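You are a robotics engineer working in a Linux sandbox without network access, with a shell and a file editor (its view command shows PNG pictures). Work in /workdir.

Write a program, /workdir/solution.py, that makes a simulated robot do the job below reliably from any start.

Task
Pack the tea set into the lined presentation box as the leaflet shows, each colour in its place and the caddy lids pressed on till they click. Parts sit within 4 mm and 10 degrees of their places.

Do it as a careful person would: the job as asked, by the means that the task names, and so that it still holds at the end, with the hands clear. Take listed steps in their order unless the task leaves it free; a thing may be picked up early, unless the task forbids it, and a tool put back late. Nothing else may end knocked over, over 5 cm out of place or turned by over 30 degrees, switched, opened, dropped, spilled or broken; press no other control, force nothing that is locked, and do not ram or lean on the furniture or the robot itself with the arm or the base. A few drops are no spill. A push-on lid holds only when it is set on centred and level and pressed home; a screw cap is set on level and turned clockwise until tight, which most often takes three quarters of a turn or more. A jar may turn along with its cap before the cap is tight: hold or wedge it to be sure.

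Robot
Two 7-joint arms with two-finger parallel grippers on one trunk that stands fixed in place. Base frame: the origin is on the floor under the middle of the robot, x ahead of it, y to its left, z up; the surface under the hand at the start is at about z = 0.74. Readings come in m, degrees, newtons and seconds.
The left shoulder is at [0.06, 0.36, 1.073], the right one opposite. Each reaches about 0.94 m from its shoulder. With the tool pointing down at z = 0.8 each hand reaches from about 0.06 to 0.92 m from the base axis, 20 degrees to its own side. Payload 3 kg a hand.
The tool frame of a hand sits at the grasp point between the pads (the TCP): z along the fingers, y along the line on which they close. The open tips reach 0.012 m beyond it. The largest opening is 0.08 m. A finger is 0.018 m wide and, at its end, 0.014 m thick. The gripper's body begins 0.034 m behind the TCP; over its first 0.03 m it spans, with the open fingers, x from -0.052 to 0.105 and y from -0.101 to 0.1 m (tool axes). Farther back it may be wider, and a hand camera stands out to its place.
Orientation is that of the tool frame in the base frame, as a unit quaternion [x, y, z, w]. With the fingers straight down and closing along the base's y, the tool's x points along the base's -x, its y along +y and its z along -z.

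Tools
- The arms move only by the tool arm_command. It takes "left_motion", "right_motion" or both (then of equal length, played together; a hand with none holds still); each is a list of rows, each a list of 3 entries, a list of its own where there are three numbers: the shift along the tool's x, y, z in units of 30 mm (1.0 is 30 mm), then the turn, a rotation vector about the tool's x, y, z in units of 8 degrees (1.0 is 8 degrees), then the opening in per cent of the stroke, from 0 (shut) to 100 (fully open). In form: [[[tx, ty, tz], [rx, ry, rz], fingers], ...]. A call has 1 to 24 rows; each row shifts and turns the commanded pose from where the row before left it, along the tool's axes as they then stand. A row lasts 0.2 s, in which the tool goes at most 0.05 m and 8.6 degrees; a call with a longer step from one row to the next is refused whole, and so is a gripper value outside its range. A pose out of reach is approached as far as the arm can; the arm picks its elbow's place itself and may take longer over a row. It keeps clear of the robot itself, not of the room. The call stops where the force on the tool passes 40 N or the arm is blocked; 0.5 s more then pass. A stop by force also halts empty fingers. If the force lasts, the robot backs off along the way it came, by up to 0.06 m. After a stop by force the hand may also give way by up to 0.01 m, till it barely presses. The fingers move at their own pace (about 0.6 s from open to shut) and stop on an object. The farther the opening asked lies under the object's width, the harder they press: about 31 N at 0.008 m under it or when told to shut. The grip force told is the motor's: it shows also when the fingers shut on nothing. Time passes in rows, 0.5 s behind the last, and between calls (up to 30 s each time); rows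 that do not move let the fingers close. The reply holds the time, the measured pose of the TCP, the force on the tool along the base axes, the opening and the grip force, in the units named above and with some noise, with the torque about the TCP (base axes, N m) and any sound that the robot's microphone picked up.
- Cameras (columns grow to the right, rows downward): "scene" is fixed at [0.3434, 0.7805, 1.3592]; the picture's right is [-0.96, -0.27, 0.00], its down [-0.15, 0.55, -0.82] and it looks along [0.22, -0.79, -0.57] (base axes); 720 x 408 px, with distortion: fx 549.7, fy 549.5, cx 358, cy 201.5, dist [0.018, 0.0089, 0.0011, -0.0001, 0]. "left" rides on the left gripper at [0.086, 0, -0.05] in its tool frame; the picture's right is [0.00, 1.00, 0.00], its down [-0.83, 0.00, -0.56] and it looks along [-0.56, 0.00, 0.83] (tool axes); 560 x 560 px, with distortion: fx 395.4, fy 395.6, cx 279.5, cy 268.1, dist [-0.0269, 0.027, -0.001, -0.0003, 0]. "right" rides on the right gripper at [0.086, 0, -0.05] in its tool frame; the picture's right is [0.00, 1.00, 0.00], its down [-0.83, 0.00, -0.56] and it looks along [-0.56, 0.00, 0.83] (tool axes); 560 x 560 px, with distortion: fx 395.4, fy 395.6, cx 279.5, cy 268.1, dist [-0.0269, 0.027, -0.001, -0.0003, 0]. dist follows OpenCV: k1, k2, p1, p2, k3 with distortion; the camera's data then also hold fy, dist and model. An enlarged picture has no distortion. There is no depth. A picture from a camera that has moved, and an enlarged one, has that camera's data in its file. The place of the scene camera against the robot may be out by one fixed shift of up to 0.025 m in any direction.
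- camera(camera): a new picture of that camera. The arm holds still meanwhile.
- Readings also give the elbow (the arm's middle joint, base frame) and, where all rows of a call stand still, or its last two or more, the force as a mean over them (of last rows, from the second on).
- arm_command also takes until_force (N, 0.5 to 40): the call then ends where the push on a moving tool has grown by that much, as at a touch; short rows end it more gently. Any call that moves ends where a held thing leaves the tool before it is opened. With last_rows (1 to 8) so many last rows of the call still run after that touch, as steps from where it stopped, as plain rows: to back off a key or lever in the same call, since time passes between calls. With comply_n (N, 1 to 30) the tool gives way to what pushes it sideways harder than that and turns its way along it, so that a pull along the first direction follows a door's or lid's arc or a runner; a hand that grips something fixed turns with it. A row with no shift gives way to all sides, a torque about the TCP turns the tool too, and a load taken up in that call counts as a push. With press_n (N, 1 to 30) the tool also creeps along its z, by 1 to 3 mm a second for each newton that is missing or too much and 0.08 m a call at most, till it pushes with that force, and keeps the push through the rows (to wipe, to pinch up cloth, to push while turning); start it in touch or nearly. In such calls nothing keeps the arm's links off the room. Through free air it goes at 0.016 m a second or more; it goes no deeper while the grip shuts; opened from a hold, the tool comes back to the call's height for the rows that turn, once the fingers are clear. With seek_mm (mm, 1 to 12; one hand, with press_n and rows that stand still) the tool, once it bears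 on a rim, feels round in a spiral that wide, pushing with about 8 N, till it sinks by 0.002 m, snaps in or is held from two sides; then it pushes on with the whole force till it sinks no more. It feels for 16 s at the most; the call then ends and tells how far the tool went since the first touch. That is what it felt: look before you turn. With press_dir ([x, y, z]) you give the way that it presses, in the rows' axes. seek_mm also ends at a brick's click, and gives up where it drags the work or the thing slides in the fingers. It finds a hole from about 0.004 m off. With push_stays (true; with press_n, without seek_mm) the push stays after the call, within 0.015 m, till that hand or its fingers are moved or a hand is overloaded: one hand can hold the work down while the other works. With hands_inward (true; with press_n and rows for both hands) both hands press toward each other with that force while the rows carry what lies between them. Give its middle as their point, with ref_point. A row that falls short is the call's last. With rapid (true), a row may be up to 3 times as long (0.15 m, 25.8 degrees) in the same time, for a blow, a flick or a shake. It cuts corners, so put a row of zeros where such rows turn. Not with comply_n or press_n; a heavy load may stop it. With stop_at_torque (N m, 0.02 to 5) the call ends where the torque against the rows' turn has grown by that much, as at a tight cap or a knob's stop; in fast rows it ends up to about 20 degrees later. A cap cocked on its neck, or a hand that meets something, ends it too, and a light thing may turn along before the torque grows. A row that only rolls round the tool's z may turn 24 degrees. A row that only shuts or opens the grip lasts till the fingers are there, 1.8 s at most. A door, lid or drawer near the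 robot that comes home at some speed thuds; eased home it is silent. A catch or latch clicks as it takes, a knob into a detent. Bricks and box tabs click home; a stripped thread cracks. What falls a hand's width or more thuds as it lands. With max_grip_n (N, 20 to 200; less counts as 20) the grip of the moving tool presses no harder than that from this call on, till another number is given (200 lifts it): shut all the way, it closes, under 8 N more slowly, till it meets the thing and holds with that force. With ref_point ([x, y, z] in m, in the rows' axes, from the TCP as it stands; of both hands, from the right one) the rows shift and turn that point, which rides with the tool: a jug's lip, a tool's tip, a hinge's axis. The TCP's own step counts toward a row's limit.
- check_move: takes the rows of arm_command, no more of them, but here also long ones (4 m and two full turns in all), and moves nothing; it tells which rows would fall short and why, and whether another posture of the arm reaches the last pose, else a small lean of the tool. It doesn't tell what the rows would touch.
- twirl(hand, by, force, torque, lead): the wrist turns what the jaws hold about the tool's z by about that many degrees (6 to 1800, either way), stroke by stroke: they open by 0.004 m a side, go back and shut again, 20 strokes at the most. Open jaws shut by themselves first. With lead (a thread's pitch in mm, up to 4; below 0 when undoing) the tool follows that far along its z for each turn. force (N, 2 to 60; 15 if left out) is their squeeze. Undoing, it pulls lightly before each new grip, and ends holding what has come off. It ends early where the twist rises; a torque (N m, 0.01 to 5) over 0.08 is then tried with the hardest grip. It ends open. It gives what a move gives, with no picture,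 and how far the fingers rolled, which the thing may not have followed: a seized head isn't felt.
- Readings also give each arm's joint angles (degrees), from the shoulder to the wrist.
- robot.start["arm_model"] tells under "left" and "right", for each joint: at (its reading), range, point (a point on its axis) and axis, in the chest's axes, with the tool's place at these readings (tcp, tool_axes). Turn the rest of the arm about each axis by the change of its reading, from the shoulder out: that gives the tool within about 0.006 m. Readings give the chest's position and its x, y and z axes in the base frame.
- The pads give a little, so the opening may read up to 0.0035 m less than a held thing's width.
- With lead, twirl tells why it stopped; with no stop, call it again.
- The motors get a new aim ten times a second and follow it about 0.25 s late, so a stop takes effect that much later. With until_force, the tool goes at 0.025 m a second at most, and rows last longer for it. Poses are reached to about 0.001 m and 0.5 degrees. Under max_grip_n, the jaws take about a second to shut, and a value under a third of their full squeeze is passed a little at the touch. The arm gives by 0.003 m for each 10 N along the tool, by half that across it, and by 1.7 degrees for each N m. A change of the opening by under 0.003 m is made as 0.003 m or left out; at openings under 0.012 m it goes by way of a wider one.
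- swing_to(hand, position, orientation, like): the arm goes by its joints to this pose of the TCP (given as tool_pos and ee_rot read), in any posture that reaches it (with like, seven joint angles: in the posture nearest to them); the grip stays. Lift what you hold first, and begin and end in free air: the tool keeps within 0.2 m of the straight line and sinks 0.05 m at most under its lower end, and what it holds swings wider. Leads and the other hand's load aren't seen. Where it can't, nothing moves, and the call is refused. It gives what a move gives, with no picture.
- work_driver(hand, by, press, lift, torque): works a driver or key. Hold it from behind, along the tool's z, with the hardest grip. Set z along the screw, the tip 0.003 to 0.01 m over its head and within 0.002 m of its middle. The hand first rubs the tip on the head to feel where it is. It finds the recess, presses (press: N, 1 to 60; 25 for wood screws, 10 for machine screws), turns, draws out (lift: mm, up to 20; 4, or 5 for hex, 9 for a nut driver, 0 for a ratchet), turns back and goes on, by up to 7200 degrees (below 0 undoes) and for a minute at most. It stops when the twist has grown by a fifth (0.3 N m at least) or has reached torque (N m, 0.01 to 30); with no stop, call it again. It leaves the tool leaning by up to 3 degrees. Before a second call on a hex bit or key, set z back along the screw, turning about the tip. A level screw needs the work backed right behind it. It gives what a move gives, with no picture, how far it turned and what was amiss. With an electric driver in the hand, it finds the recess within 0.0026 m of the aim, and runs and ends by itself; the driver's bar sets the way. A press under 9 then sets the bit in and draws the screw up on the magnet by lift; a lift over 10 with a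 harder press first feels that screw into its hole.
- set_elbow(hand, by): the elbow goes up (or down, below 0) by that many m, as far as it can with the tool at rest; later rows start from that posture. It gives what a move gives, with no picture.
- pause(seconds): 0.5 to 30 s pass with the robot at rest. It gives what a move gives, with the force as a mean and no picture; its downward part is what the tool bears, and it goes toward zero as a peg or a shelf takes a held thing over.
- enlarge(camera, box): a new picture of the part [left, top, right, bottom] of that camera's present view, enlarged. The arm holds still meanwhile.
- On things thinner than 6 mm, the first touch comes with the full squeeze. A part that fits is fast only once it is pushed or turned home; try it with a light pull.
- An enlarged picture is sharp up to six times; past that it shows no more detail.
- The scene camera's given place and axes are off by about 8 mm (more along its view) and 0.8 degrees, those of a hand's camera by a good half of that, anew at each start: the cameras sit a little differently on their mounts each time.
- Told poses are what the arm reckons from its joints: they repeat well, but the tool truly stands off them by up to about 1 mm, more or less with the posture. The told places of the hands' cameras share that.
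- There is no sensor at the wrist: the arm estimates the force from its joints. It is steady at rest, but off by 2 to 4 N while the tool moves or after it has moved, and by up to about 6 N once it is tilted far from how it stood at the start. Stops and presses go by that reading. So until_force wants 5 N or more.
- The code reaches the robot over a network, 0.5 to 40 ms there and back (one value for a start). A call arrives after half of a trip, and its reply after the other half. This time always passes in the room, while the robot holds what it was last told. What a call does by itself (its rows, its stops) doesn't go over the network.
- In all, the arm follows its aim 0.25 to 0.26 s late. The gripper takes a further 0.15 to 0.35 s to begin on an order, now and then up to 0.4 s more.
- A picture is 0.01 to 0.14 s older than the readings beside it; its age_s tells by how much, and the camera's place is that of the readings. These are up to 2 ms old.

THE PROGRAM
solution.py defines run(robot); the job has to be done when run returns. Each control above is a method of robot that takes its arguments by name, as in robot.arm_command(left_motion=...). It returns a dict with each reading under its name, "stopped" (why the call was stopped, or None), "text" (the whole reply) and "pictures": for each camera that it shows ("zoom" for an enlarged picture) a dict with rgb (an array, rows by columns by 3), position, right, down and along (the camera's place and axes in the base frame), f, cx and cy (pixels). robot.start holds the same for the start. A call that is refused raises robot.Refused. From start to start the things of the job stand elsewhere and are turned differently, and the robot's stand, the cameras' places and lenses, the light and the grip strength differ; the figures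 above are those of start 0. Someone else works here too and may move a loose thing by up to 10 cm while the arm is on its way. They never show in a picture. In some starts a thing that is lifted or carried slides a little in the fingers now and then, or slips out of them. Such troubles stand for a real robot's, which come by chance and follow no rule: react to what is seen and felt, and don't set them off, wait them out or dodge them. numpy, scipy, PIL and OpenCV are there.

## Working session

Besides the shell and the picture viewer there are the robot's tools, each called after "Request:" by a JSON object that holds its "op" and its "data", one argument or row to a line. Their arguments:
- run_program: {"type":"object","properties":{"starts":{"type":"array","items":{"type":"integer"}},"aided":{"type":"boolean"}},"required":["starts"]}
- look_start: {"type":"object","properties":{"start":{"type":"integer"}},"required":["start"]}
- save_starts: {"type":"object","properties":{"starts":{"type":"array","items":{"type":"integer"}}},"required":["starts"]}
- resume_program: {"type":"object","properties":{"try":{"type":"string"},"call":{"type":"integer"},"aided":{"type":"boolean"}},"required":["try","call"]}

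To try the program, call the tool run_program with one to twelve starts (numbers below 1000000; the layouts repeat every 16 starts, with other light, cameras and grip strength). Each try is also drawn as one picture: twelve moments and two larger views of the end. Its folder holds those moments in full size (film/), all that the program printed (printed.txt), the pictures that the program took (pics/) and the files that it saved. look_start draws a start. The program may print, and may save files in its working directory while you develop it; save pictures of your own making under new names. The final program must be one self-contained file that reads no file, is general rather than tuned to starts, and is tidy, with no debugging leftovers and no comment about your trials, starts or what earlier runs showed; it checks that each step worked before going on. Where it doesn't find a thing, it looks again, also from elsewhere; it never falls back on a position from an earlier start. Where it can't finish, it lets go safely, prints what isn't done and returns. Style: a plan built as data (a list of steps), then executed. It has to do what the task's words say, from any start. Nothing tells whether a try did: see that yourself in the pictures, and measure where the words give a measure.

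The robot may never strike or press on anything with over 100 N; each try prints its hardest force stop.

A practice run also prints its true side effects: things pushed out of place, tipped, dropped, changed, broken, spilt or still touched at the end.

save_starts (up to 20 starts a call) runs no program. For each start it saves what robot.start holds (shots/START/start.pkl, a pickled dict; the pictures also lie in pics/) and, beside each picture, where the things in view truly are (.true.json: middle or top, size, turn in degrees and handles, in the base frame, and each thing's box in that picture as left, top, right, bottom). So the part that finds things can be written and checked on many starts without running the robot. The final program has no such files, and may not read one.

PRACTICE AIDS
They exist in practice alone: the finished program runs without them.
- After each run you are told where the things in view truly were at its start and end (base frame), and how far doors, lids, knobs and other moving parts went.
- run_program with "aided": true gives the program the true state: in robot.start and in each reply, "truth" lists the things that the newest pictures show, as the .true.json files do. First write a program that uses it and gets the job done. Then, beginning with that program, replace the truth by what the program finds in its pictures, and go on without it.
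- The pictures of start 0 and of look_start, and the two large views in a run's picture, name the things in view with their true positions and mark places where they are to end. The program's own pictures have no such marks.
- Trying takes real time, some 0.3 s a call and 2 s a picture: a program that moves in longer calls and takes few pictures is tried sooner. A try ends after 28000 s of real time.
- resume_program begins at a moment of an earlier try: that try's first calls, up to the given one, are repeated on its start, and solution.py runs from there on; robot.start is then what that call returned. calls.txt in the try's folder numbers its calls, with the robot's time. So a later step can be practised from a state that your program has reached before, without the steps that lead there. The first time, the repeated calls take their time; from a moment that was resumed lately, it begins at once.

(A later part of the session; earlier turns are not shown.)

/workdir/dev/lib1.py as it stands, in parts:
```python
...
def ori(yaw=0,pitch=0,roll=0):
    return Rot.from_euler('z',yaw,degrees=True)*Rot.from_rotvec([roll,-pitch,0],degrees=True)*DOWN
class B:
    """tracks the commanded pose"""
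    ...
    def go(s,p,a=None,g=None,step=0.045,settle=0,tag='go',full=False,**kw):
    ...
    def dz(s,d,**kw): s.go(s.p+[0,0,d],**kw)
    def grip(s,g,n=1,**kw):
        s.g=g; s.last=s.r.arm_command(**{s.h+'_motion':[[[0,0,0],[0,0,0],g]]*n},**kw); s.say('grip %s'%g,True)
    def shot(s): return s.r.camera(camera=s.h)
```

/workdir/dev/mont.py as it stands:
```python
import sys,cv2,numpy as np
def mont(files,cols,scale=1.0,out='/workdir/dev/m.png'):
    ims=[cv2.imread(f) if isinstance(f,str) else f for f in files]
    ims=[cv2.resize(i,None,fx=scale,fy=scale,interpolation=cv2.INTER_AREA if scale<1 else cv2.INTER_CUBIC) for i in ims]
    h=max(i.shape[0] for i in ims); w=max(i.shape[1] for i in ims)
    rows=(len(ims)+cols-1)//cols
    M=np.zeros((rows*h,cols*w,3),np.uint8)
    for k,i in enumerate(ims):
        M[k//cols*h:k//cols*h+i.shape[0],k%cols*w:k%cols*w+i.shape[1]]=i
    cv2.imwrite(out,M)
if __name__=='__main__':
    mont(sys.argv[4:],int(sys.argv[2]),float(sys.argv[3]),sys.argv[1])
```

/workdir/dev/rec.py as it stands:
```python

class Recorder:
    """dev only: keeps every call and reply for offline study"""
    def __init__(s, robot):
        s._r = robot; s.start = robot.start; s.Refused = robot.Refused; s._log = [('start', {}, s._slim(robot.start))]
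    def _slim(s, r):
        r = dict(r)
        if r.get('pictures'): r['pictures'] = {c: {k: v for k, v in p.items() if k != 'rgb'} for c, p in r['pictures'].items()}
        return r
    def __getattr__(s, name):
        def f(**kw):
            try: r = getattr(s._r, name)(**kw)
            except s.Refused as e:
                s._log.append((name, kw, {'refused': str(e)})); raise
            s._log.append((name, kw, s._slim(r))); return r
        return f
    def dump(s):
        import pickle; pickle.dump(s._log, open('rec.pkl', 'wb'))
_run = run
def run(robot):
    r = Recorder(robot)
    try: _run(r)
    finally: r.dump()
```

Request:
{"op": "run_program", "data": {
  "starts": [0],
  "aided": true
}}

```text
start 0: the program ran to its end; ended at 115 s after 95 calls; force stops 0; side effects: none; picture: runs/009_start0/film.png
truly, at the start (base frame, m): lined presentation box middle [0.685, 0.054, 0.759], turned -89.0 degrees; tasting cup middle [0.455, 0.055, 0.754], turned -105.0 degrees; tasting cup middle [0.586, 0.304, 0.754], turned 178.0 degrees; tasting cup middle [0.669, 0.342, 0.754], turned 99.0 degrees; tasting cup middle [0.427, 0.256, 0.754], turned 124.0 degrees; tasting cup middle [0.764, 0.277, 0.754], turned 84.0 degrees; tasting cup middle [0.528, -0.057, 0.754], turned 176.0 degrees; little teapot middle [0.863, 0.344, 0.765], turned -167.0 degrees; little teapot lid middle [0.846, 0.232, 0.754], turned 108.0 degrees; sharing pitcher middle [0.844, 0.125, 0.764], turned -174.0 degrees; tea strainer middle [0.85, 0.01, 0.75], turned 90.0 degrees; sample caddy middle [0.477, -0.299, 0.765], turned -88.0 degrees; sample caddy middle [0.553, -0.298, 0.765], turned 145.0 degrees; cup coaster middle [0.75, -0.175, 0.772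], turned -80.0 degrees; cup coaster middle [0.755, -0.199, 0.772], turned -80.0 degrees; cup coaster middle [0.759, -0.224, 0.772], turned -80.0 degrees
truly, at the end (base frame, m): lined presentation box middle [0.686, 0.054, 0.759], turned -89.0 degrees; tasting cup middle [0.671, 0.182, 0.764], turned -105.0 degrees; tasting cup middle [0.586, 0.304, 0.754], turned 178.0 degrees; tasting cup middle [0.669, 0.342, 0.754], turned 99.0 degrees; tasting cup middle [0.427, 0.256, 0.754], turned 124.0 degrees; tasting cup middle [0.764, 0.277, 0.754], turned 84.0 degrees; tasting cup middle [0.528, -0.057, 0.754], turned 176.0 degrees; little teapot middle [0.863, 0.344, 0.765], turned -167.0 degrees; little teapot lid middle [0.847, 0.232, 0.754], turned 107.0 degrees; sharing pitcher middle [0.844, 0.125, 0.764], turned -174.0 degrees; tea strainer middle [0.85, 0.01, 0.75], turned 90.0 degrees; sample caddy middle [0.477, -0.299, 0.765], turned -88.0 degrees; sample caddy middle [0.749, -0.177, 0.824], turned 156.0 degrees; cup coaster middle [0.75, -0.175, 0.772], turned -80.0 degrees; cup coaster middle [0.755, -0.199, 0.772], turned -80.0 degrees; cup coaster middle [0.759, -0.224, 0.772], turned -80.0 degrees
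0.8003] err [0.3 1.3 0.3] [ 0.11  0.11 -0.11] t 87.8 F [0.8, -0.7, 0.6] T [0.13, 0.0, 0.06] w 0.0 22.1  
   | 
r press12 [ 0.7519 -0.0742  0.8001] err [0.6 1.7 0.1] [ 0.11 -0.11 -0.23] t 89.5 F [-2.9, -3.0, 13.6] T [0.04, 0.07, 0.02] w 0.0 22.2  
   | 
r press20 [ 0.7521 -0.0741  0.8001] err [0.8 1.8 0.1] [ 0.11 -0.11 -0.23] t 91.2 F [-6.0, -4.2, 20.0] T [0.01, 0.17, 0.05] w 0.0 22.8  
   | 
r press28 [ 0.7523 -0.074   0.8001] err [1.  1.9 0.1] [ 0.11 -0.11 -0.23] t 92.9 F [-10.2, -6.0, 27.0] T [-0.04, 0.29, -0.02] w 0.0 21.7  
   | 
r grip 70 [ 0.7538 -0.074   0.8003] err [1.5 0.  0.2] [-0.23  0.11  0.11] t 99.3 F [-0.6, -1.8, 0.5] T [0.24, -0.12, -0.09] w 0.0122 0.0  
   | 
r go [ 0.7515 -0.0743  0.8434] err [ -0.8  -0.3 -16.7] [-0.23  0.23  0.23] t 100.3 F [4.0, -0.4, 2.5] T [0.19, 0.33, 0.01] w 0.0122 0.1  
r go [ 0.7492 -0.1757  0.8797] err [-0.8 -0.7 -0.3] [ 0.35 -0.08 -0.02] t 101.6 F [2.1, 0.7, -0.1] T [0.22, 0.12, -0.02] w 0.0116 0.1  
r go [ 0.7498 -0.1754  0.8496] err [-0.2 -0.4 54.6] [ 0.24 -0.09 -0.13] t 103.7 F [0.1, -0.1, 3.5] T [0.07, -0.2, 0.02] w 0.0112 0.1 stopped in row 1 (right hand): the force on the tool changed by as much as was asked; the commanded pose now lies on the row's line, as far along as the tool got 
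   | stopped in row 1 (right hand): the force on the tool changed by as much as was asked; the commanded pose now lies on the row's line, as far along as the tool got
r grip 0 [ 0.7498 -0.1754  0.8495] err [ 0.   0.  -0.1] [0. 0. 0.] t 104.6 F [0.0, -0.2, 3.1] T [0.11, -0.21, 0.03] w 0.0 22.5  
   | 
r go [ 0.7492 -0.1745  0.9397] err [-0.6  0.9  0.1] [ 0.24 -0.09 -0.13] t 105.5 F [0.3, 0.1, 1.1] T [0.02, -0.03, -0.06] w 0.0 22.8  
r go [ 0.6771 -0.007   0.885 ] err [-1.   1.1  0. ] [-0.34 -0.    0.15] t 107.2 F [0.3, -0.7, 0.3] T [0.2, -0.08, -0.06] w 0.0 22.3  
r go [ 0.678  -0.0076  0.8407] err [-0.1  0.5  0.7] [0.11 0.   0.03] t 108.0 F [3.6, -0.5, 1.4] T [0.16, 0.23, 0.16] w 0.0 22.4  
r seat [ 0.6778 -0.0073  0.7794] err [-0.3  0.8 -0.6] [0.11 0.   0.03] t 111.0 F [0.7, -0.4, -0.2] T [0.19, 0.02, 0.14] w 0.0 22.6  
   | 
r grip 22 [ 0.6779 -0.0073  0.7795] err [-0.2  0.8 -0.5] [0.11 0.   0.03] t 112.1 F [0.9, -0.1, 0.0] T [0.19, 0.0, 0.12] w 0.018 0.1  
   | 
r go [ 0.6776 -0.0076  0.8495] err [-0.5  0.5 -0.5] [0.11 0.   0.03] t 113.0 F [0.6, -2.1, -0.3] T [0.38, -0.04, 0.01] w 0.018 0.1  
r go [ 0.5006 -0.2994  1.    ] err [0.6 0.6 0. ] [ 0.12 -0.23  0.15] t 115.3 F [2.8, 0.4, -0.4] T [0.15, 0.14, -0.06] w 0.018 0.2
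```

```bash
cd /workdir; grep -v '^   | $' runs/009_start0/printed.txt | cut -c1-250 | head -58; cd dev; python mont.py a.png 6 0.45 $(ls ../runs/009_start0/pics/*.png | grep -v 000_ | head -24)
```

```text
r go [ 0.399  -0.4501  1.0502] err [-1.  -0.1  0.2] [ 0.23 -0.23  0.11] t 1.8 F [1.6, 0.8, 0.2] T [0.08, 0.26, 0.05] w 0.0801 0.1  
l go [0.4548 0.0553 0.8498] err [-0.2  0.3 -0.2] [ 0.21 -0.09 -0.18] t 3.5 F [-0.1, 0.1, 0.4] T [0.02, -0.18, 0.04] w 0.0801 0.1  
l pause [0.4548 0.0552 0.8495] err [-0.2  0.2 -0.5] [ 0.    0.   -0.03] t 4.5 F [-0.3, 0.4, 0.3] T [0.06, -0.18, 0.07] w 0.0801 0.0  
l pause [0.4548 0.0552 0.8495] err [-0.2  0.2 -0.5] [ 0.    0.   -0.03] t 5.5 F [-0.2, 0.2, 0.3] T [0.07, -0.17, 0.07] w 0.0801 0.1  
l still [0.4548 0.0552 0.8495] err [-0.2  0.2 -0.5] [ 0.    0.   -0.03] t 6.2 F [-0.1, 0.3, 0.3] T [0.06, -0.17, 0.08] w 0.0801 0.2  
l still [0.4548 0.0552 0.8495] err [-0.2  0.2 -0.5] [ 0.    0.   -0.03] t 6.9 F [-0.2, 0.2, 0.3] T [0.07, -0.17, 0.08] w 0.0801 0.1  
l tiny [0.4558 0.0552 0.85  ] err [0.5 0.2 0. ] [ 0.    0.   -0.03] t 7.6 F [-0.3, 0.4, -0.7] T [-0.01, -0.15, 0.03] w 0.0801 0.0  
l tiny [0.4557 0.0552 0.8499] err [ 0.1  0.2 -0.1] [ 0.    0.   -0.03] t 8.3 F [-0.2, 0.3, -0.7] T [0.0, -0.15, 0.04] w 0.0801 0.1  
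l tiny [0.4557 0.0552 0.8499] err [-0.2  0.2 -0.1] [ 0.    0.   -0.03] t 9.0 F [-0.1, 0.5, -0.8] T [-0.01, -0.14, 0.04] w 0.0801 0.0  
l go [0.455  0.0549 0.8495] err [ 0.  -0.1 -0.5] [ 0.    0.   -0.03] t 9.7 F [0.2, 0.8, -0.5] T [-0.02, -0.09, 0.06] w 0.0801 0.1  
l go [0.4555 0.0553 0.7694] err [ 0.5  0.3 -0.6] [ 0.    0.   -0.03] t 13.5 F [0.0, 0.1, 1.0] T [0.05, -0.1, 0.19] w 0.0801 0.0  
l grip 0 [0.4554 0.0552 0.7694] err [ 0.4  0.2 -0.6] [-0.11  0.04 -0.03] t 15.3 F [-0.2, 0.0, 0.8] T [0.05, -0.13, 0.19] w 0.0466 30.9  
l go [0.455  0.0558 0.8495] err [ 0.   0.8 -0.5] [-0.11  0.04 -0.03] t 16.2 F [0.0, -0.5, -1.1] T [0.07, -0.14, 0.06] w 0.0466 31.4  
l go [0.6712 0.1818 0.8502] err [0.4 0.  0.2] [-0.11  0.04 -0.03] t 17.9 F [-0.6, 0.6, -0.1] T [-0.01, -0.16, 0.06] w 0.0466 31.2  
l go [0.6708 0.1822 0.8141] err [ 0.   0.4 -0.9] [ 0.    0.   -0.13] t 18.8 F [-0.2, 0.1, -0.1] T [0.04, -0.1, 0.1] w 0.0466 31.4  
l seat [0.6716 0.1822 0.7797] err [0.8 0.4 9.7] [ 0.    0.   -0.03] t 21.2 F [-0.9, 0.1, 0.4] T [0.07, -0.21, 0.08] w 0.0466 31.2 stopped in row 9 (left hand): the force on the tool changed by as much as was asked; the commanded pose now lies on the 
   | stopped in row 9 (left hand): the force on the tool changed by as much as was asked; the commanded pose now lies on the row's line, as far along as the tool got
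l still [0.6716 0.1822 0.7797] err [0. 0. 0.] [ 0.    0.   -0.03] t 22.3 F [-1.0, 0.3, 0.3] T [0.05, -0.22, 0.09] w 0.0466 30.9  
l grip 70 [0.6716 0.1822 0.7797] err [0. 0. 0.] [ 0.    0.   -0.03] t 23.4 F [-0.9, 0.1, -0.1] T [0.08, -0.22, 0.08] w 0.0566 0.0  
l go [0.6708 0.1818 0.8396] err [-0.8 -0.4 -0.1] [-0.04 -0.11 -0.03] t 24.3 F [0.7, 0.5, -1.7] T [0.02, -0.05, 0.04] w 0.0566 0.1  
l go [0.6996 0.3001 0.9197] err [-0.4  0.1 -0.3] [-0.11  0.11  0.  ] t 26.0 F [-0.6, -0.5, -0.5] T [0.14, -0.33, 0.04] w 0.0566 0.1  
l go [0.8455 0.2317 0.8495] err [-0.5 -0.3 -0.5] [ 0.    0.   -0.11] t 27.6 F [0.1, 0.8, -1.2] T [-0.06, -0.05, 0.14] w 0.0566 0.2  
l go [0.8457 0.2317 0.7636] err [-0.3 -0.3 -0.4] [ 0.    0.   -0.11] t 31.5 F [-0.5, 0.8, 0.9] T [-0.08, -0.15, 0.14] w 0.0316 0.1  
l grip 0 [0.8466 0.2316 0.7661] err [ 0.6 -0.4  2.1] [ 0.   -0.11 -0.11] t 32.6 F [-1.3, 1.9, 3.7] T [-0.18, -0.25, 0.07] w 0.0112 31.1  
l go [0.8455 0.2317 0.8437] err [-0.5 -0.3 -0.3] [ 0.    0.   -0.11] t 33.9 F [0.4, 0.4, -0.3] T [0.04, -0.13, 0.07] w 0.0112 31.5  
l go [0.8457 0.232  0.7659] err [-0.3  0.  10.9] [ 0.    0.   -0.11] t 37.9 F [-0.2, -0.5, -0.8] T [0.11, -0.13, 0.04] w 0.0112 31.6 stopped in row 9 (left hand): the force on the tool changed by as much as was asked; the commanded pose now lies on t
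   | stopped in row 9 (left hand): the force on the tool changed by as much as was asked; the commanded pose now lies on the row's line, as far along as the tool got
l grip 40 [0.8457 0.232  0.7659] err [0. 0. 0.] [0. 0. 0.] t 39.0 F [-0.4, -0.6, -0.7] T [0.11, -0.14, 0.04] w 0.0321 0.1  
l go [0.8458 0.2322 0.8666] err [0.1 0.2 0.7] [ 0.    0.   -0.11] t 40.3 F [0.7, 0.4, -0.6] T [-0.06, -0.07, 0.03] w 0.0321 0.1  
l go [0.3998 0.4486 1.0488] err [-0.2 -1.4 -1.2] [-0.11 -0.23  0.34] t 43.5 F [0.3, -1.1, -0.3] T [0.22, -0.19, 0.11] w 0.0797 0.1  
r go [ 0.5526 -0.2983  0.8813] err [-0.4 -0.3  1.3] [-0.11  0.11  0.  ] t 45.4 F [1.8, -1.3, 1.5] T [0.12, -0.09, 0.02] w 0.0801 0.0  
r go [ 0.553  -0.2981  0.7855] err [ 0.  -0.1  0.5] [ 0.   -0.11  0.  ] t 49.7 F [1.7, -1.4, 1.9] T [0.16, 0.09, 0.07] w 0.0801 0.1  
r grip 0 [ 0.5531 -0.2982  0.7852] err [ 0.1 -0.2  0.2] [ 0.   -0.11  0.  ] t 51.5 F [1.9, -1.3, 1.7] T [0.14, 0.13, 0.1] w 0.0449 30.7  
r go [ 0.5534 -0.298   0.8756] err [0.4 0.  0.6] [0. 0. 0.] t 53.2 F [0.8, -1.4, 1.3] T [0.03, -0.07, -0.01] w 0.0449 31.1  
r go [ 0.7509 -0.0776  0.8759] err [-0.4 -1.7  0.9] [ 0.   -0.11  0.  ] t 55.9 F [2.6, 1.0, 1.1] T [0.05, 0.27, 0.01] w 0.0449 31.0  
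r go [ 0.7508 -0.0762  0.8352] err [-0.5 -0.3  0.2] [0. 0. 0.] t 57.3 F [1.0, -1.0, 0.1] T [0.23, 0.07, -0.01] w 0.0449 30.6  
r seat [ 0.7507 -0.0761  0.7953] err [-0.6 -0.2 10.3] [ 0.   -0.11  0.  ] t 59.9 F [-1.1, 0.2, 0.4] T [-0.05, -0.11, 0.01] w 0.0449 30.8 stopped in row 10 (right hand): the force on the tool changed by as much as was asked; the commanded pose now lie
   | stopped in row 10 (right hand): the force on the tool changed by as much as was asked; the commanded pose now lies on the row's line, as far along as the tool got
r grip 70 [ 0.7508 -0.076   0.7953] err [0.1 0.1 0. ] [0.   0.11 0.  ] t 60.8 F [-0.4, 0.4, -0.1] T [-0.03, -0.1, 0.07] w 0.0559 0.0  
r go [ 0.7501 -0.0764  0.8643] err [-0.6 -0.3 -1. ] [0. 0. 0.] t 61.7 F [0.7, -1.6, 0.2] T [0.32, 0.03, -0.11] w 0.0559 0.0  
r go [ 0.6291 -0.3142  0.8603] err [ 0.1 -0.2  0.3] [-0.11 -0.04  0.28] t 63.5 F [-0.4, 0.6, 1.1] T [0.08, -0.02, -0.04] w 0.0799 0.1  
r go [ 0.6291 -0.3141  0.7898] err [ 0.1 -0.1 -0.2] [-0.19  0.17  0.18] t 66.8 F [1.6, -1.4, 0.5] T [0.16, -0.03, 0.05] w 0.0799 0.0  
r go [ 0.6306 -0.313   0.7825] err [ 1.6  1.  26. ] [-0.32 -0.13  0.28] t 68.2 F [0.1, -0.4, 1.1] T [0.13, -0.12, -0.02] w 0.0799 0.0 stopped in row 1 (right hand): the force on the tool changed by as much as was asked; the commanded pose now lies on
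   | stopped in row 1 (right hand): the force on the tool changed by as much as was asked; the commanded pose now lies on the row's line, as far along as the tool got
r grip 0 [ 0.6294 -0.3142  0.7819] err [-1.2 -1.2 -0.6] [ 0.   -0.   -0.36] t 69.7 F [0.9, -0.7, 1.4] T [0.1, 0.09, -0.15] w 0.0 24.6  
r grip 100 [ 0.6294 -0.3138  0.782 ] err [-1.2 -0.8 -0.5] [ 0.47  0.07 -0.26] t 71.0 F [0.2, 0.6, 0.0] T [0.04, -0.06, 0.04] w 0.0801 0.1  
r go [ 0.6294 -0.3146  0.8615] err [-1.2 -1.6 -1. ] [ 0.11  0.04 -0.08] t 71.9 F [1.7, -2.0, 1.2] T [0.29, -0.01, 0.04] w 0.0801 0.1  
r go [ 0.6294 -0.3143  0.8628] err [0.  0.3 1.3] [ 0.19  0.17 -0.28] t 74.8 F [0.7, 0.6, 0.2] T [-0.1, -0.01, 0.03] w 0.0801 0.0  
r go [ 0.6294 -0.314   0.7823] err [0.  0.6 0.8] [ 0.19  0.17 -0.13] t 78.5 F [2.2, -1.2, 0.1] T [0.41, 0.09, 0.18] w 0.0801 0.1  
r grip 0 [ 0.6293 -0.3139  0.7821] err [-0.1  0.7  0.6] [ 0.19  0.17 -0.13] t 80.2 F [2.4, -1.2, 0.0] T [0.4, 0.11, 0.18] w 0.0 21.9  
r go [ 0.6292 -0.3154  0.902 ] err [-0.2 -0.8  0.5] [ 0.04  0.11 -0.18] t 81.3 F [1.0, -0.3, 0.5] T [0.09, -0.01, 0.01] w 0.0 22.1  
r go [ 0.7524 -0.0775  0.8763] err [ 1.1 -1.6  1.3] [ 0.11  0.11 -0.11] t 83.8 F [1.2, -1.4, 0.3] T [0.29, -0.01, -0.02] w 0.0 22.2  
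r go [ 0.7522 -0.0762  0.846 ] err [-0.2  1.3 -0.3] [ 0.11  0.11 -0.11] t 85.3 F [0.6, -0.9, 2.5] T [0.29, 0.0, 0.03] w 0.0 22.2  
r seat [ 0.7516 -0.0746  0.8003] err [0.3 1.3 0.3] [ 0.11  0.11 -0.11] t 87.8 F [0.8, -0.7, 0.6] T [0.13, 0.0, 0.06] w 0.0 22.1  
r press12 [ 0.7519 -0.0742  0.8001] err [0.6 1.7 0.1] [ 0.11 -0.11 -0.23] t 89.5 F [-2.9, -3.0, 13.6] T [0.04, 0.07, 0.02] w 0.0 22.2  
r press20 [ 0.7521 -0.0741  0.8001] err [0.8 1.8 0.1] [ 0.11 -0.11 -0.23] t 91.2 F [-6.0, -4.2, 20.0] T [0.01, 0.17, 0.05] w 0.0 22.8  
r press28 [ 0.7523 -0.074   0.8001] err [1.  1.9 0.1] [ 0.11 -0.11 -0.23] t 92.9 F [-10.2, -6.0, 27.0] T [-0.04, 0.29, -0.02] w 0.0 21.7  
r grip 70 [ 0.7538 -0.074   0.8003] err [1.5 0.  0.2] [-0.23  0.11  0.11] t 99.3 F [-0.6, -1.8, 0.5] T [0.24, -0.12, -0.09] w 0.0122 0.0  
```

View /workdir/dev/a.png

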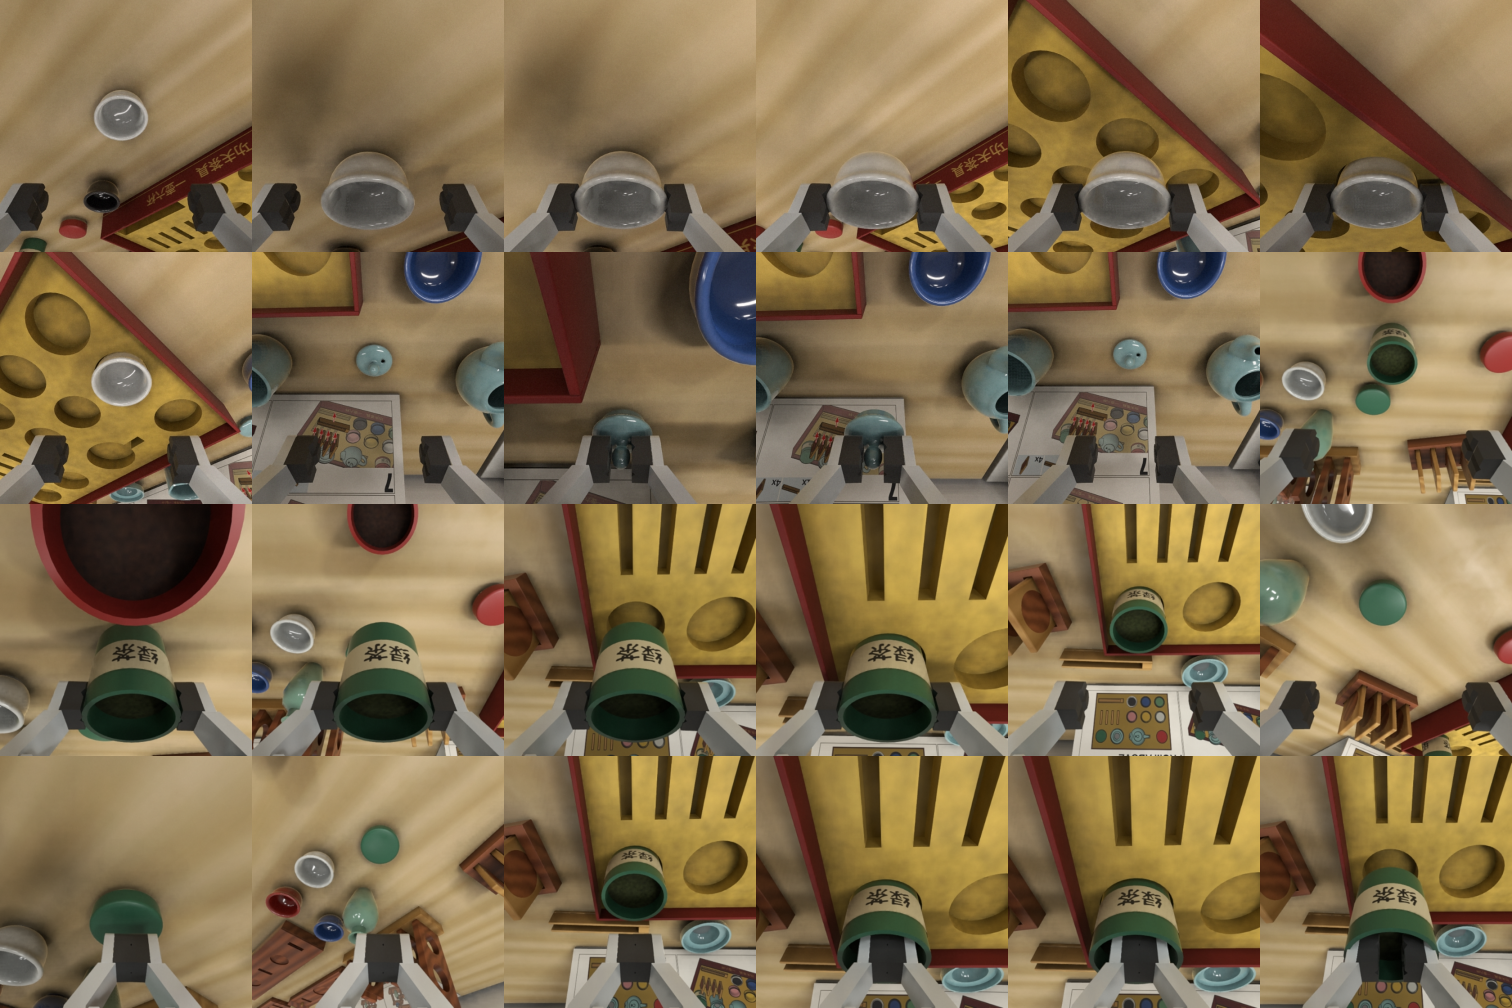

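```bash
cd /workdir; sed -n 50,62p runs/009_start0/calls.txt | cut -c1-120; cat > dev/e2.py <<'E'
def run(robot):
    R=B(robot,'right'); R.g=70; R.p=np.array([0.7507,-0.0761,0.8653]); R.R=ori(0)
    def pk(X,Y):
        a=np.radians(-89); return np.array([0.6853+X*np.cos(a)-Y*np.sin(a),0.054+X*np.sin(a)+Y*np.cos(a)])
    R.go([0.555,-0.167,0.86],[0],g=100); R.shot(); R.go([0.555,-0.167,0.78],step=0.02)
    R.go([0.555,-0.167,0.7575],until_force=8); R.grip(0); R.grip(100); R.dz(0.08); R.go(R.p,[90]); R.dz(-0.06,step=0.02); R.dz(-0.02,until_force=8); R.grip(0); R.shot(); R.dz(0.12); R.shot()
    R.go([*pk(.131,.064),0.875],[0]); R.dz(-0.04); R.shot(); R.go([*pk(.131,.064),0.80],step=0.005,until_force=6,tag='seat'); R.shot()
    for n in (8,14,20,28): R.dz(0,settle=4,press_n=n,tag='press%d'%n)
    print({k:v for k,v in R.last.items() if k not in ('pictures','truth','text')})
    R.shot(); R.grip(70); R.dz(0.06); R.shot()
    # coaster
    R.go([0.75,-0.175,0.88],[10],g=22); R.shot(); R.go([0.75,-0.175,0.82],step=0.02); R.go([0.75,-0.175,0.797],until_force=8); R.grip(0); R.shot(); R.dz(0.09); R.shot()
    R.go([*pk(.062,-.008),0.885],[1]); R.dz(-0.055); R.shot(); R.go([*pk(.062,-.008),0.78],step=0.005,until_force=6,tag='seat'); R.shot(); R.grip(22); R.dz(0.07); R.shot()
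    # scoop, by its left end
    R.go([0.831,-0.085,0.90],[88],g=35); R.shot(); R.go([0.831,-0.085,0.80],step=0.02); R.go([0.831,-0.085,0.762],until_force=6); R.shot()
    R.dz(0.1); R.go([0.5,-0.3,1.0],[0])
E
cat dev/lib1.py dev/e2.py dev/rec.py > solution.py
```

```text
50 59.9 s arm_command
51 59.9 s camera
52 60.8 s arm_command
53 61.7 s arm_command
54 61.7 s camera
55 63.5 s arm_command
56 63.5 s camera
57 66.8 s arm_command
58 68.2 s arm_command
59 69.7 s arm_command
60 71.0 s arm_command
61 71.9 s arm_command
62 74.8 s arm_command
```

Request:
{"op": "resume_program", "data": {
  "try": "009_start0",
  "call": 53
}}

```text
start 0: the program ran to its end; ended at 118 s after 50 calls; force stops 0; side effects: none; picture: runs/010_start0/film.png
truly, at the start (base frame, m): lined presentation box middle [0.685, 0.054, 0.759], turned -89.0 degrees; tasting cup middle [0.455, 0.055, 0.754], turned -105.0 degrees; tasting cup middle [0.586, 0.304, 0.754], turned 178.0 degrees; tasting cup middle [0.669, 0.342, 0.754], turned 99.0 degrees; tasting cup middle [0.427, 0.256, 0.754], turned 124.0 degrees; tasting cup middle [0.764, 0.277, 0.754], turned 84.0 degrees; tasting cup middle [0.528, -0.057, 0.754], turned 176.0 degrees; little teapot middle [0.863, 0.344, 0.765], turned -167.0 degrees; little teapot lid middle [0.846, 0.232, 0.754], turned 108.0 degrees; sharing pitcher middle [0.844, 0.125, 0.764], turned -174.0 degrees; tea strainer middle [0.85, 0.01, 0.75], turned 90.0 degrees; sample caddy middle [0.477, -0.299, 0.765], turned -88.0 degrees; sample caddy middle [0.553, -0.298, 0.765], turned 145.0 degrees; cup coaster middle [0.75, -0.175, 0.772], turned -80.0 degrees; cup coaster middle [0.755, -0.199, 0.772], turned -80.0 degrees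; cup coaster middle [0.759, -0.224, 0.772], turned -80.0 degrees
truly, at the end (base frame, m): lined presentation box middle [0.686, 0.054, 0.759], turned -89.0 degrees; tasting cup middle [0.671, 0.182, 0.764], turned -105.0 degrees; tasting cup middle [0.586, 0.304, 0.754], turned 178.0 degrees; tasting cup middle [0.669, 0.342, 0.754], turned 99.0 degrees; tasting cup middle [0.427, 0.256, 0.754], turned 124.0 degrees; tasting cup middle [0.764, 0.277, 0.754], turned 84.0 degrees; tasting cup middle [0.528, -0.057, 0.754], turned 176.0 degrees; little teapot middle [0.863, 0.344, 0.765], turned -167.0 degrees; little teapot lid middle [0.847, 0.232, 0.754], turned 107.0 degrees; sharing pitcher middle [0.844, 0.125, 0.764], turned -174.0 degrees; tea strainer middle [0.85, 0.01, 0.75], turned 90.0 degrees; sample caddy middle [0.477, -0.299, 0.765], turned -88.0 degrees; sample caddy middle [0.753, -0.076, 0.775], turned 145.0 degrees; cup coaster middle [0.75, -0.175, 0.772], turned -80.0 degrees; cup coaster middle [0.754, -0.196, 0.772], turned -80.0 degrees; cup coaster middle [0.759, -0.224, 0.772], turned -80.0 degrees
497 -0.1744  0.8809] err [-0.3  0.6  0.9] [ 0.48 -0.19  0.21] t 95.5 F [0.8, 0.5, -0.3] T [0.14, -0.01, -0.1] w 0.0175 0.1  
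r go [ 0.7502 -0.1745  0.821 ] err [0.2 0.5 1. ] [ 0.35 -0.08 -0.02] t 96.8 F [1.4, -0.8, 1.8] T [0.23, 0.12, -0.01] w 0.0175 0.0  
r go [ 0.7505 -0.1742  0.8113] err [ 0.5  0.8 14.3] [ 0.35 -0.08 -0.02] t 98.1 F [2.4, -0.8, 2.2] T [0.11, 0.02, 0.14] w 0.0175 0.1 stopped in row 1 (right hand): the force on the tool changed by as much as was asked; the commanded pose now lies on the row's line, as far along as the tool got 
   | stopped in row 1 (right hand): the force on the tool changed by as much as was asked; the commanded pose now lies on the row's line, as far along as the tool got
r grip 0 [ 0.7504 -0.1742  0.8113] err [-0.1  0.   0. ] [0. 0. 0.] t 99.2 F [2.6, -0.9, 2.1] T [0.21, 0.07, 0.15] w 0.0 23.9  
   | 
r go [ 0.7495 -0.1742  0.9007] err [-1.   0.  -0.6] [-0.22 -0.13 -0.02] t 100.3 F [3.3, -0.7, 2.9] T [0.2, 0.24, -0.03] w 0.0 23.7  
r go [ 0.6778 -0.0092  0.8841] err [-0.6 -1.1 -0.9] [-0.34 -0.23  0.03] t 101.8 F [2.7, -1.2, 1.0] T [0.25, 0.1, 0.06] w 0.0 24.4  
r go [ 0.6779 -0.0084  0.8295] err [-0.5 -0.3 -0.5] [-0.23 -0.23  0.15] t 102.7 F [0.3, 0.7, 0.8] T [0.01, -0.04, -0.09] w 0.0 23.7  
r seat [ 0.6779 -0.0086  0.7798] err [-0.5 -0.5 -0.2] [-0.23 -0.23  0.15] t 105.3 F [1.2, -0.6, 0.5] T [0.19, 0.05, 0.08] w 0.0 24.0  
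   | 
r grip 22 [ 0.6775 -0.0085  0.7787] err [-0.9 -0.4 -1.3] [-0.23 -0.23  0.15] t 106.4 F [0.9, 0.1, 1.2] T [0.11, 0.12, 0.07] w 0.018 0.2  
   | 
r go [ 0.6777 -0.0085  0.8494] err [-0.7 -0.4 -0.6] [-0.23 -0.23  0.15] t 107.4 F [1.1, -1.0, 1.0] T [0.3, -0.1, -0.08] w 0.018 0.1  
r go [ 0.8159 -0.0787  0.8954] err [-15.1   6.3  -4.6] [-0.24 -0.08 -7.49] t 110.7 F [-0.7, 0.1, 2.3] T [0.08, -0.16, -0.09] w 0.0281 0.1  
r go [ 0.8172 -0.0817  0.8749] err [-13.8   3.3  74.9] [ 0.16 -0.   -0.27] t 111.7 F [0.9, -0.4, 0.1] T [0.18, -0.01, -0.01] w 0.0281 0.1  
r go [ 0.8184 -0.082   0.8571] err [-12.6   3.   95.1] [ 0.24 -0.09 -0.27] t 112.9 F [0.4, -0.8, 1.1] T [0.19, -0.14, 0.09] w 0.0281 0.1  
   | right hand out of reach, approached as far as the arm can: row 1 (row 1: the arm is stretched; short by 0.019 m and 0.0 degrees)
r go [ 0.8164 -0.0829  0.924 ] err [ -2.   -0.9 -33.1] [ 0.16 -0.16  0.22] t 114.0 F [0.7, 1.0, -0.1] T [-0.04, -0.05, -0.11] w 0.0281 0.2  
r go [ 0.4993 -0.2996  1.0002] err [-0.7  0.4  0.2] [-0.11  0.    0.  ] t 117.5 F [1.5, -0.7, 0.0] T [0.16, 0.19, -0.05] w 0.0281 0.1
```

```bash
cd /workdir; D=$(ls -d runs/010*); grep -v '^   | $' $D/printed.txt | grep -v '^   | stopped' | cut -c1-200 | tail -n +9; cd dev; python mont.py a.png 6 0.45 $(ls ../$D/pics/*.png | grep -v 000_ | tail -18)
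```

```text
r go [ 0.5538 -0.1671  0.7587] err [-1.2 -0.1  1.2] [-0.16  0.    0.16] t 77.0 F [2.1, -1.1, 0.0] T [0.33, 0.15, 0.17] w 0.0796 0.1  
r grip 0 [ 0.5537 -0.1671  0.7587] err [-1.3 -0.1  1.2] [-0.16  0.    0.16] t 78.8 F [2.2, -1.0, -0.3] T [0.33, 0.15, 0.18] w 0.0445 30.5  
r go [ 0.554  -0.1675  0.8777] err [-1.  -0.5  0.2] [-0.08  0.08  0.16] t 79.9 F [0.8, -1.1, -0.7] T [0.31, 0.08, -0.06] w 0.0445 31.1  
r go [ 0.7506 -0.0763  0.8752] err [-1.  -0.4  0.2] [0.   0.34 0.11] t 82.8 F [0.9, 0.4, 1.2] T [0.07, -0.04, 0.06] w 0.0445 30.8  
r go [ 0.7507 -0.0759  0.836 ] err [-0.9 -0.   1. ] [0.11 0.23 0.23] t 83.7 F [1.6, 0.4, -0.5] T [0.06, 0.04, 0.04] w 0.0445 30.6  
r seat [ 0.7507 -0.0761  0.8137] err [-0.9 -0.2 13.7] [0.11 0.23 0.23] t 85.5 F [0.2, 0.0, 2.3] T [0.12, -0.02, 0.02] w 0.0445 30.6 stopped in row 6 (right hand): the force on the tool changed by as m
r press8 [ 0.7512 -0.0756  0.8134] err [ 0.5  0.5 -0.3] [ 0.   -0.34 -0.34] t 87.0 F [-1.1, -1.5, 8.4] T [0.11, -0.03, 0.09] w 0.0445 30.9  
r press14 [ 0.7517 -0.0754  0.8132] err [ 1.   0.7 -0.5] [ 0.   -0.46 -0.34] t 88.5 F [-2.6, -2.0, 13.1] T [0.12, 0.0, 0.1] w 0.0445 30.9  
r press20 [ 0.7519 -0.0754  0.8121] err [ 1.2  0.7 -1.6] [ 0.   -0.69 -0.34] t 90.0 F [-3.8, -2.5, 19.5] T [-0.03, -0.09, 0.01] w 0.0445 30.5  {'heard': 'snap'}
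   | heard: snap
r press28 [ 0.7524 -0.0749  0.812 ] err [ 0.5  0.5 -0.1] [-0.11 -0.34  0.11] t 91.5 F [-8.9, -4.0, 27.8] T [-0.05, 0.0, -0.07] w 0.0445 30.6  
{'stopped': None, 't': 91.5, 'left_tool_pos': [0.3988, 0.4488, 1.0496], 'left_ee_rot': [-0.003, 1.0, 0.0, 0.0], 'left_ft_force': [-0.7, 0.8, -0.9], 'left_mean force': [-0.61, 0.67, -0.85], 'left_ft_to
r grip 70 [ 0.7526 -0.0746  0.8124] err [0.7 0.8 0.3] [-0.11 -0.34  0.  ] t 93.5 F [0.5, -0.9, 1.4] T [0.12, -0.19, -0.02] w 0.0554 0.0  
r go [ 0.7511 -0.0762  0.8536] err [ -0.8  -0.8 -18.5] [-0.34  0.57  0.11] t 94.4 F [1.2, 0.4, -1.3] T [0.12, 0.11, -0.07] w 0.0554 0.1  
r go [ 0.7497 -0.1744  0.8809] err [-0.3  0.6  0.9] [ 0.48 -0.19  0.21] t 95.5 F [0.8, 0.5, -0.3] T [0.14, -0.01, -0.1] w 0.0175 0.1  
r go [ 0.7502 -0.1745  0.821 ] err [0.2 0.5 1. ] [ 0.35 -0.08 -0.02] t 96.8 F [1.4, -0.8, 1.8] T [0.23, 0.12, -0.01] w 0.0175 0.0  
r go [ 0.7505 -0.1742  0.8113] err [ 0.5  0.8 14.3] [ 0.35 -0.08 -0.02] t 98.1 F [2.4, -0.8, 2.2] T [0.11, 0.02, 0.14] w 0.0175 0.1 stopped in row 1 (right hand): the force on the tool changed by as m
r grip 0 [ 0.7504 -0.1742  0.8113] err [-0.1  0.   0. ] [0. 0. 0.] t 99.2 F [2.6, -0.9, 2.1] T [0.21, 0.07, 0.15] w 0.0 23.9  
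r go [ 0.7495 -0.1742  0.9007] err [-1.   0.  -0.6] [-0.22 -0.13 -0.02] t 100.3 F [3.3, -0.7, 2.9] T [0.2, 0.24, -0.03] w 0.0 23.7  
r go [ 0.6778 -0.0092  0.8841] err [-0.6 -1.1 -0.9] [-0.34 -0.23  0.03] t 101.8 F [2.7, -1.2, 1.0] T [0.25, 0.1, 0.06] w 0.0 24.4  
r go [ 0.6779 -0.0084  0.8295] err [-0.5 -0.3 -0.5] [-0.23 -0.23  0.15] t 102.7 F [0.3, 0.7, 0.8] T [0.01, -0.04, -0.09] w 0.0 23.7  
r seat [ 0.6779 -0.0086  0.7798] err [-0.5 -0.5 -0.2] [-0.23 -0.23  0.15] t 105.3 F [1.2, -0.6, 0.5] T [0.19, 0.05, 0.08] w 0.0 24.0  
r grip 22 [ 0.6775 -0.0085  0.7787] err [-0.9 -0.4 -1.3] [-0.23 -0.23  0.15] t 106.4 F [0.9, 0.1, 1.2] T [0.11, 0.12, 0.07] w 0.018 0.2  
r go [ 0.6777 -0.0085  0.8494] err [-0.7 -0.4 -0.6] [-0.23 -0.23  0.15] t 107.4 F [1.1, -1.0, 1.0] T [0.3, -0.1, -0.08] w 0.018 0.1  
r go [ 0.8159 -0.0787  0.8954] err [-15.1   6.3  -4.6] [-0.24 -0.08 -7.49] t 110.7 F [-0.7, 0.1, 2.3] T [0.08, -0.16, -0.09] w 0.0281 0.1  
r go [ 0.8172 -0.0817  0.8749] err [-13.8   3.3  74.9] [ 0.16 -0.   -0.27] t 111.7 F [0.9, -0.4, 0.1] T [0.18, -0.01, -0.01] w 0.0281 0.1  
r go [ 0.8184 -0.082   0.8571] err [-12.6   3.   95.1] [ 0.24 -0.09 -0.27] t 112.9 F [0.4, -0.8, 1.1] T [0.19, -0.14, 0.09] w 0.0281 0.1  
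   | right hand out of reach, approached as far as the arm can: row 1 (row 1: the arm is stretched; short by 0.019 m and 0.0 degrees)
r go [ 0.8164 -0.0829  0.924 ] err [ -2.   -0.9 -33.1] [ 0.16 -0.16  0.22] t 114.0 F [0.7, 1.0, -0.1] T [-0.04, -0.05, -0.11] w 0.0281 0.2  
r go [ 0.4993 -0.2996  1.0002] err [-0.7  0.4  0.2] [-0.11  0.    0.  ] t 117.5 F [1.5, -0.7, 0.0] T [0.16, 0.19, -0.05] w 0.0281 0.1  
```

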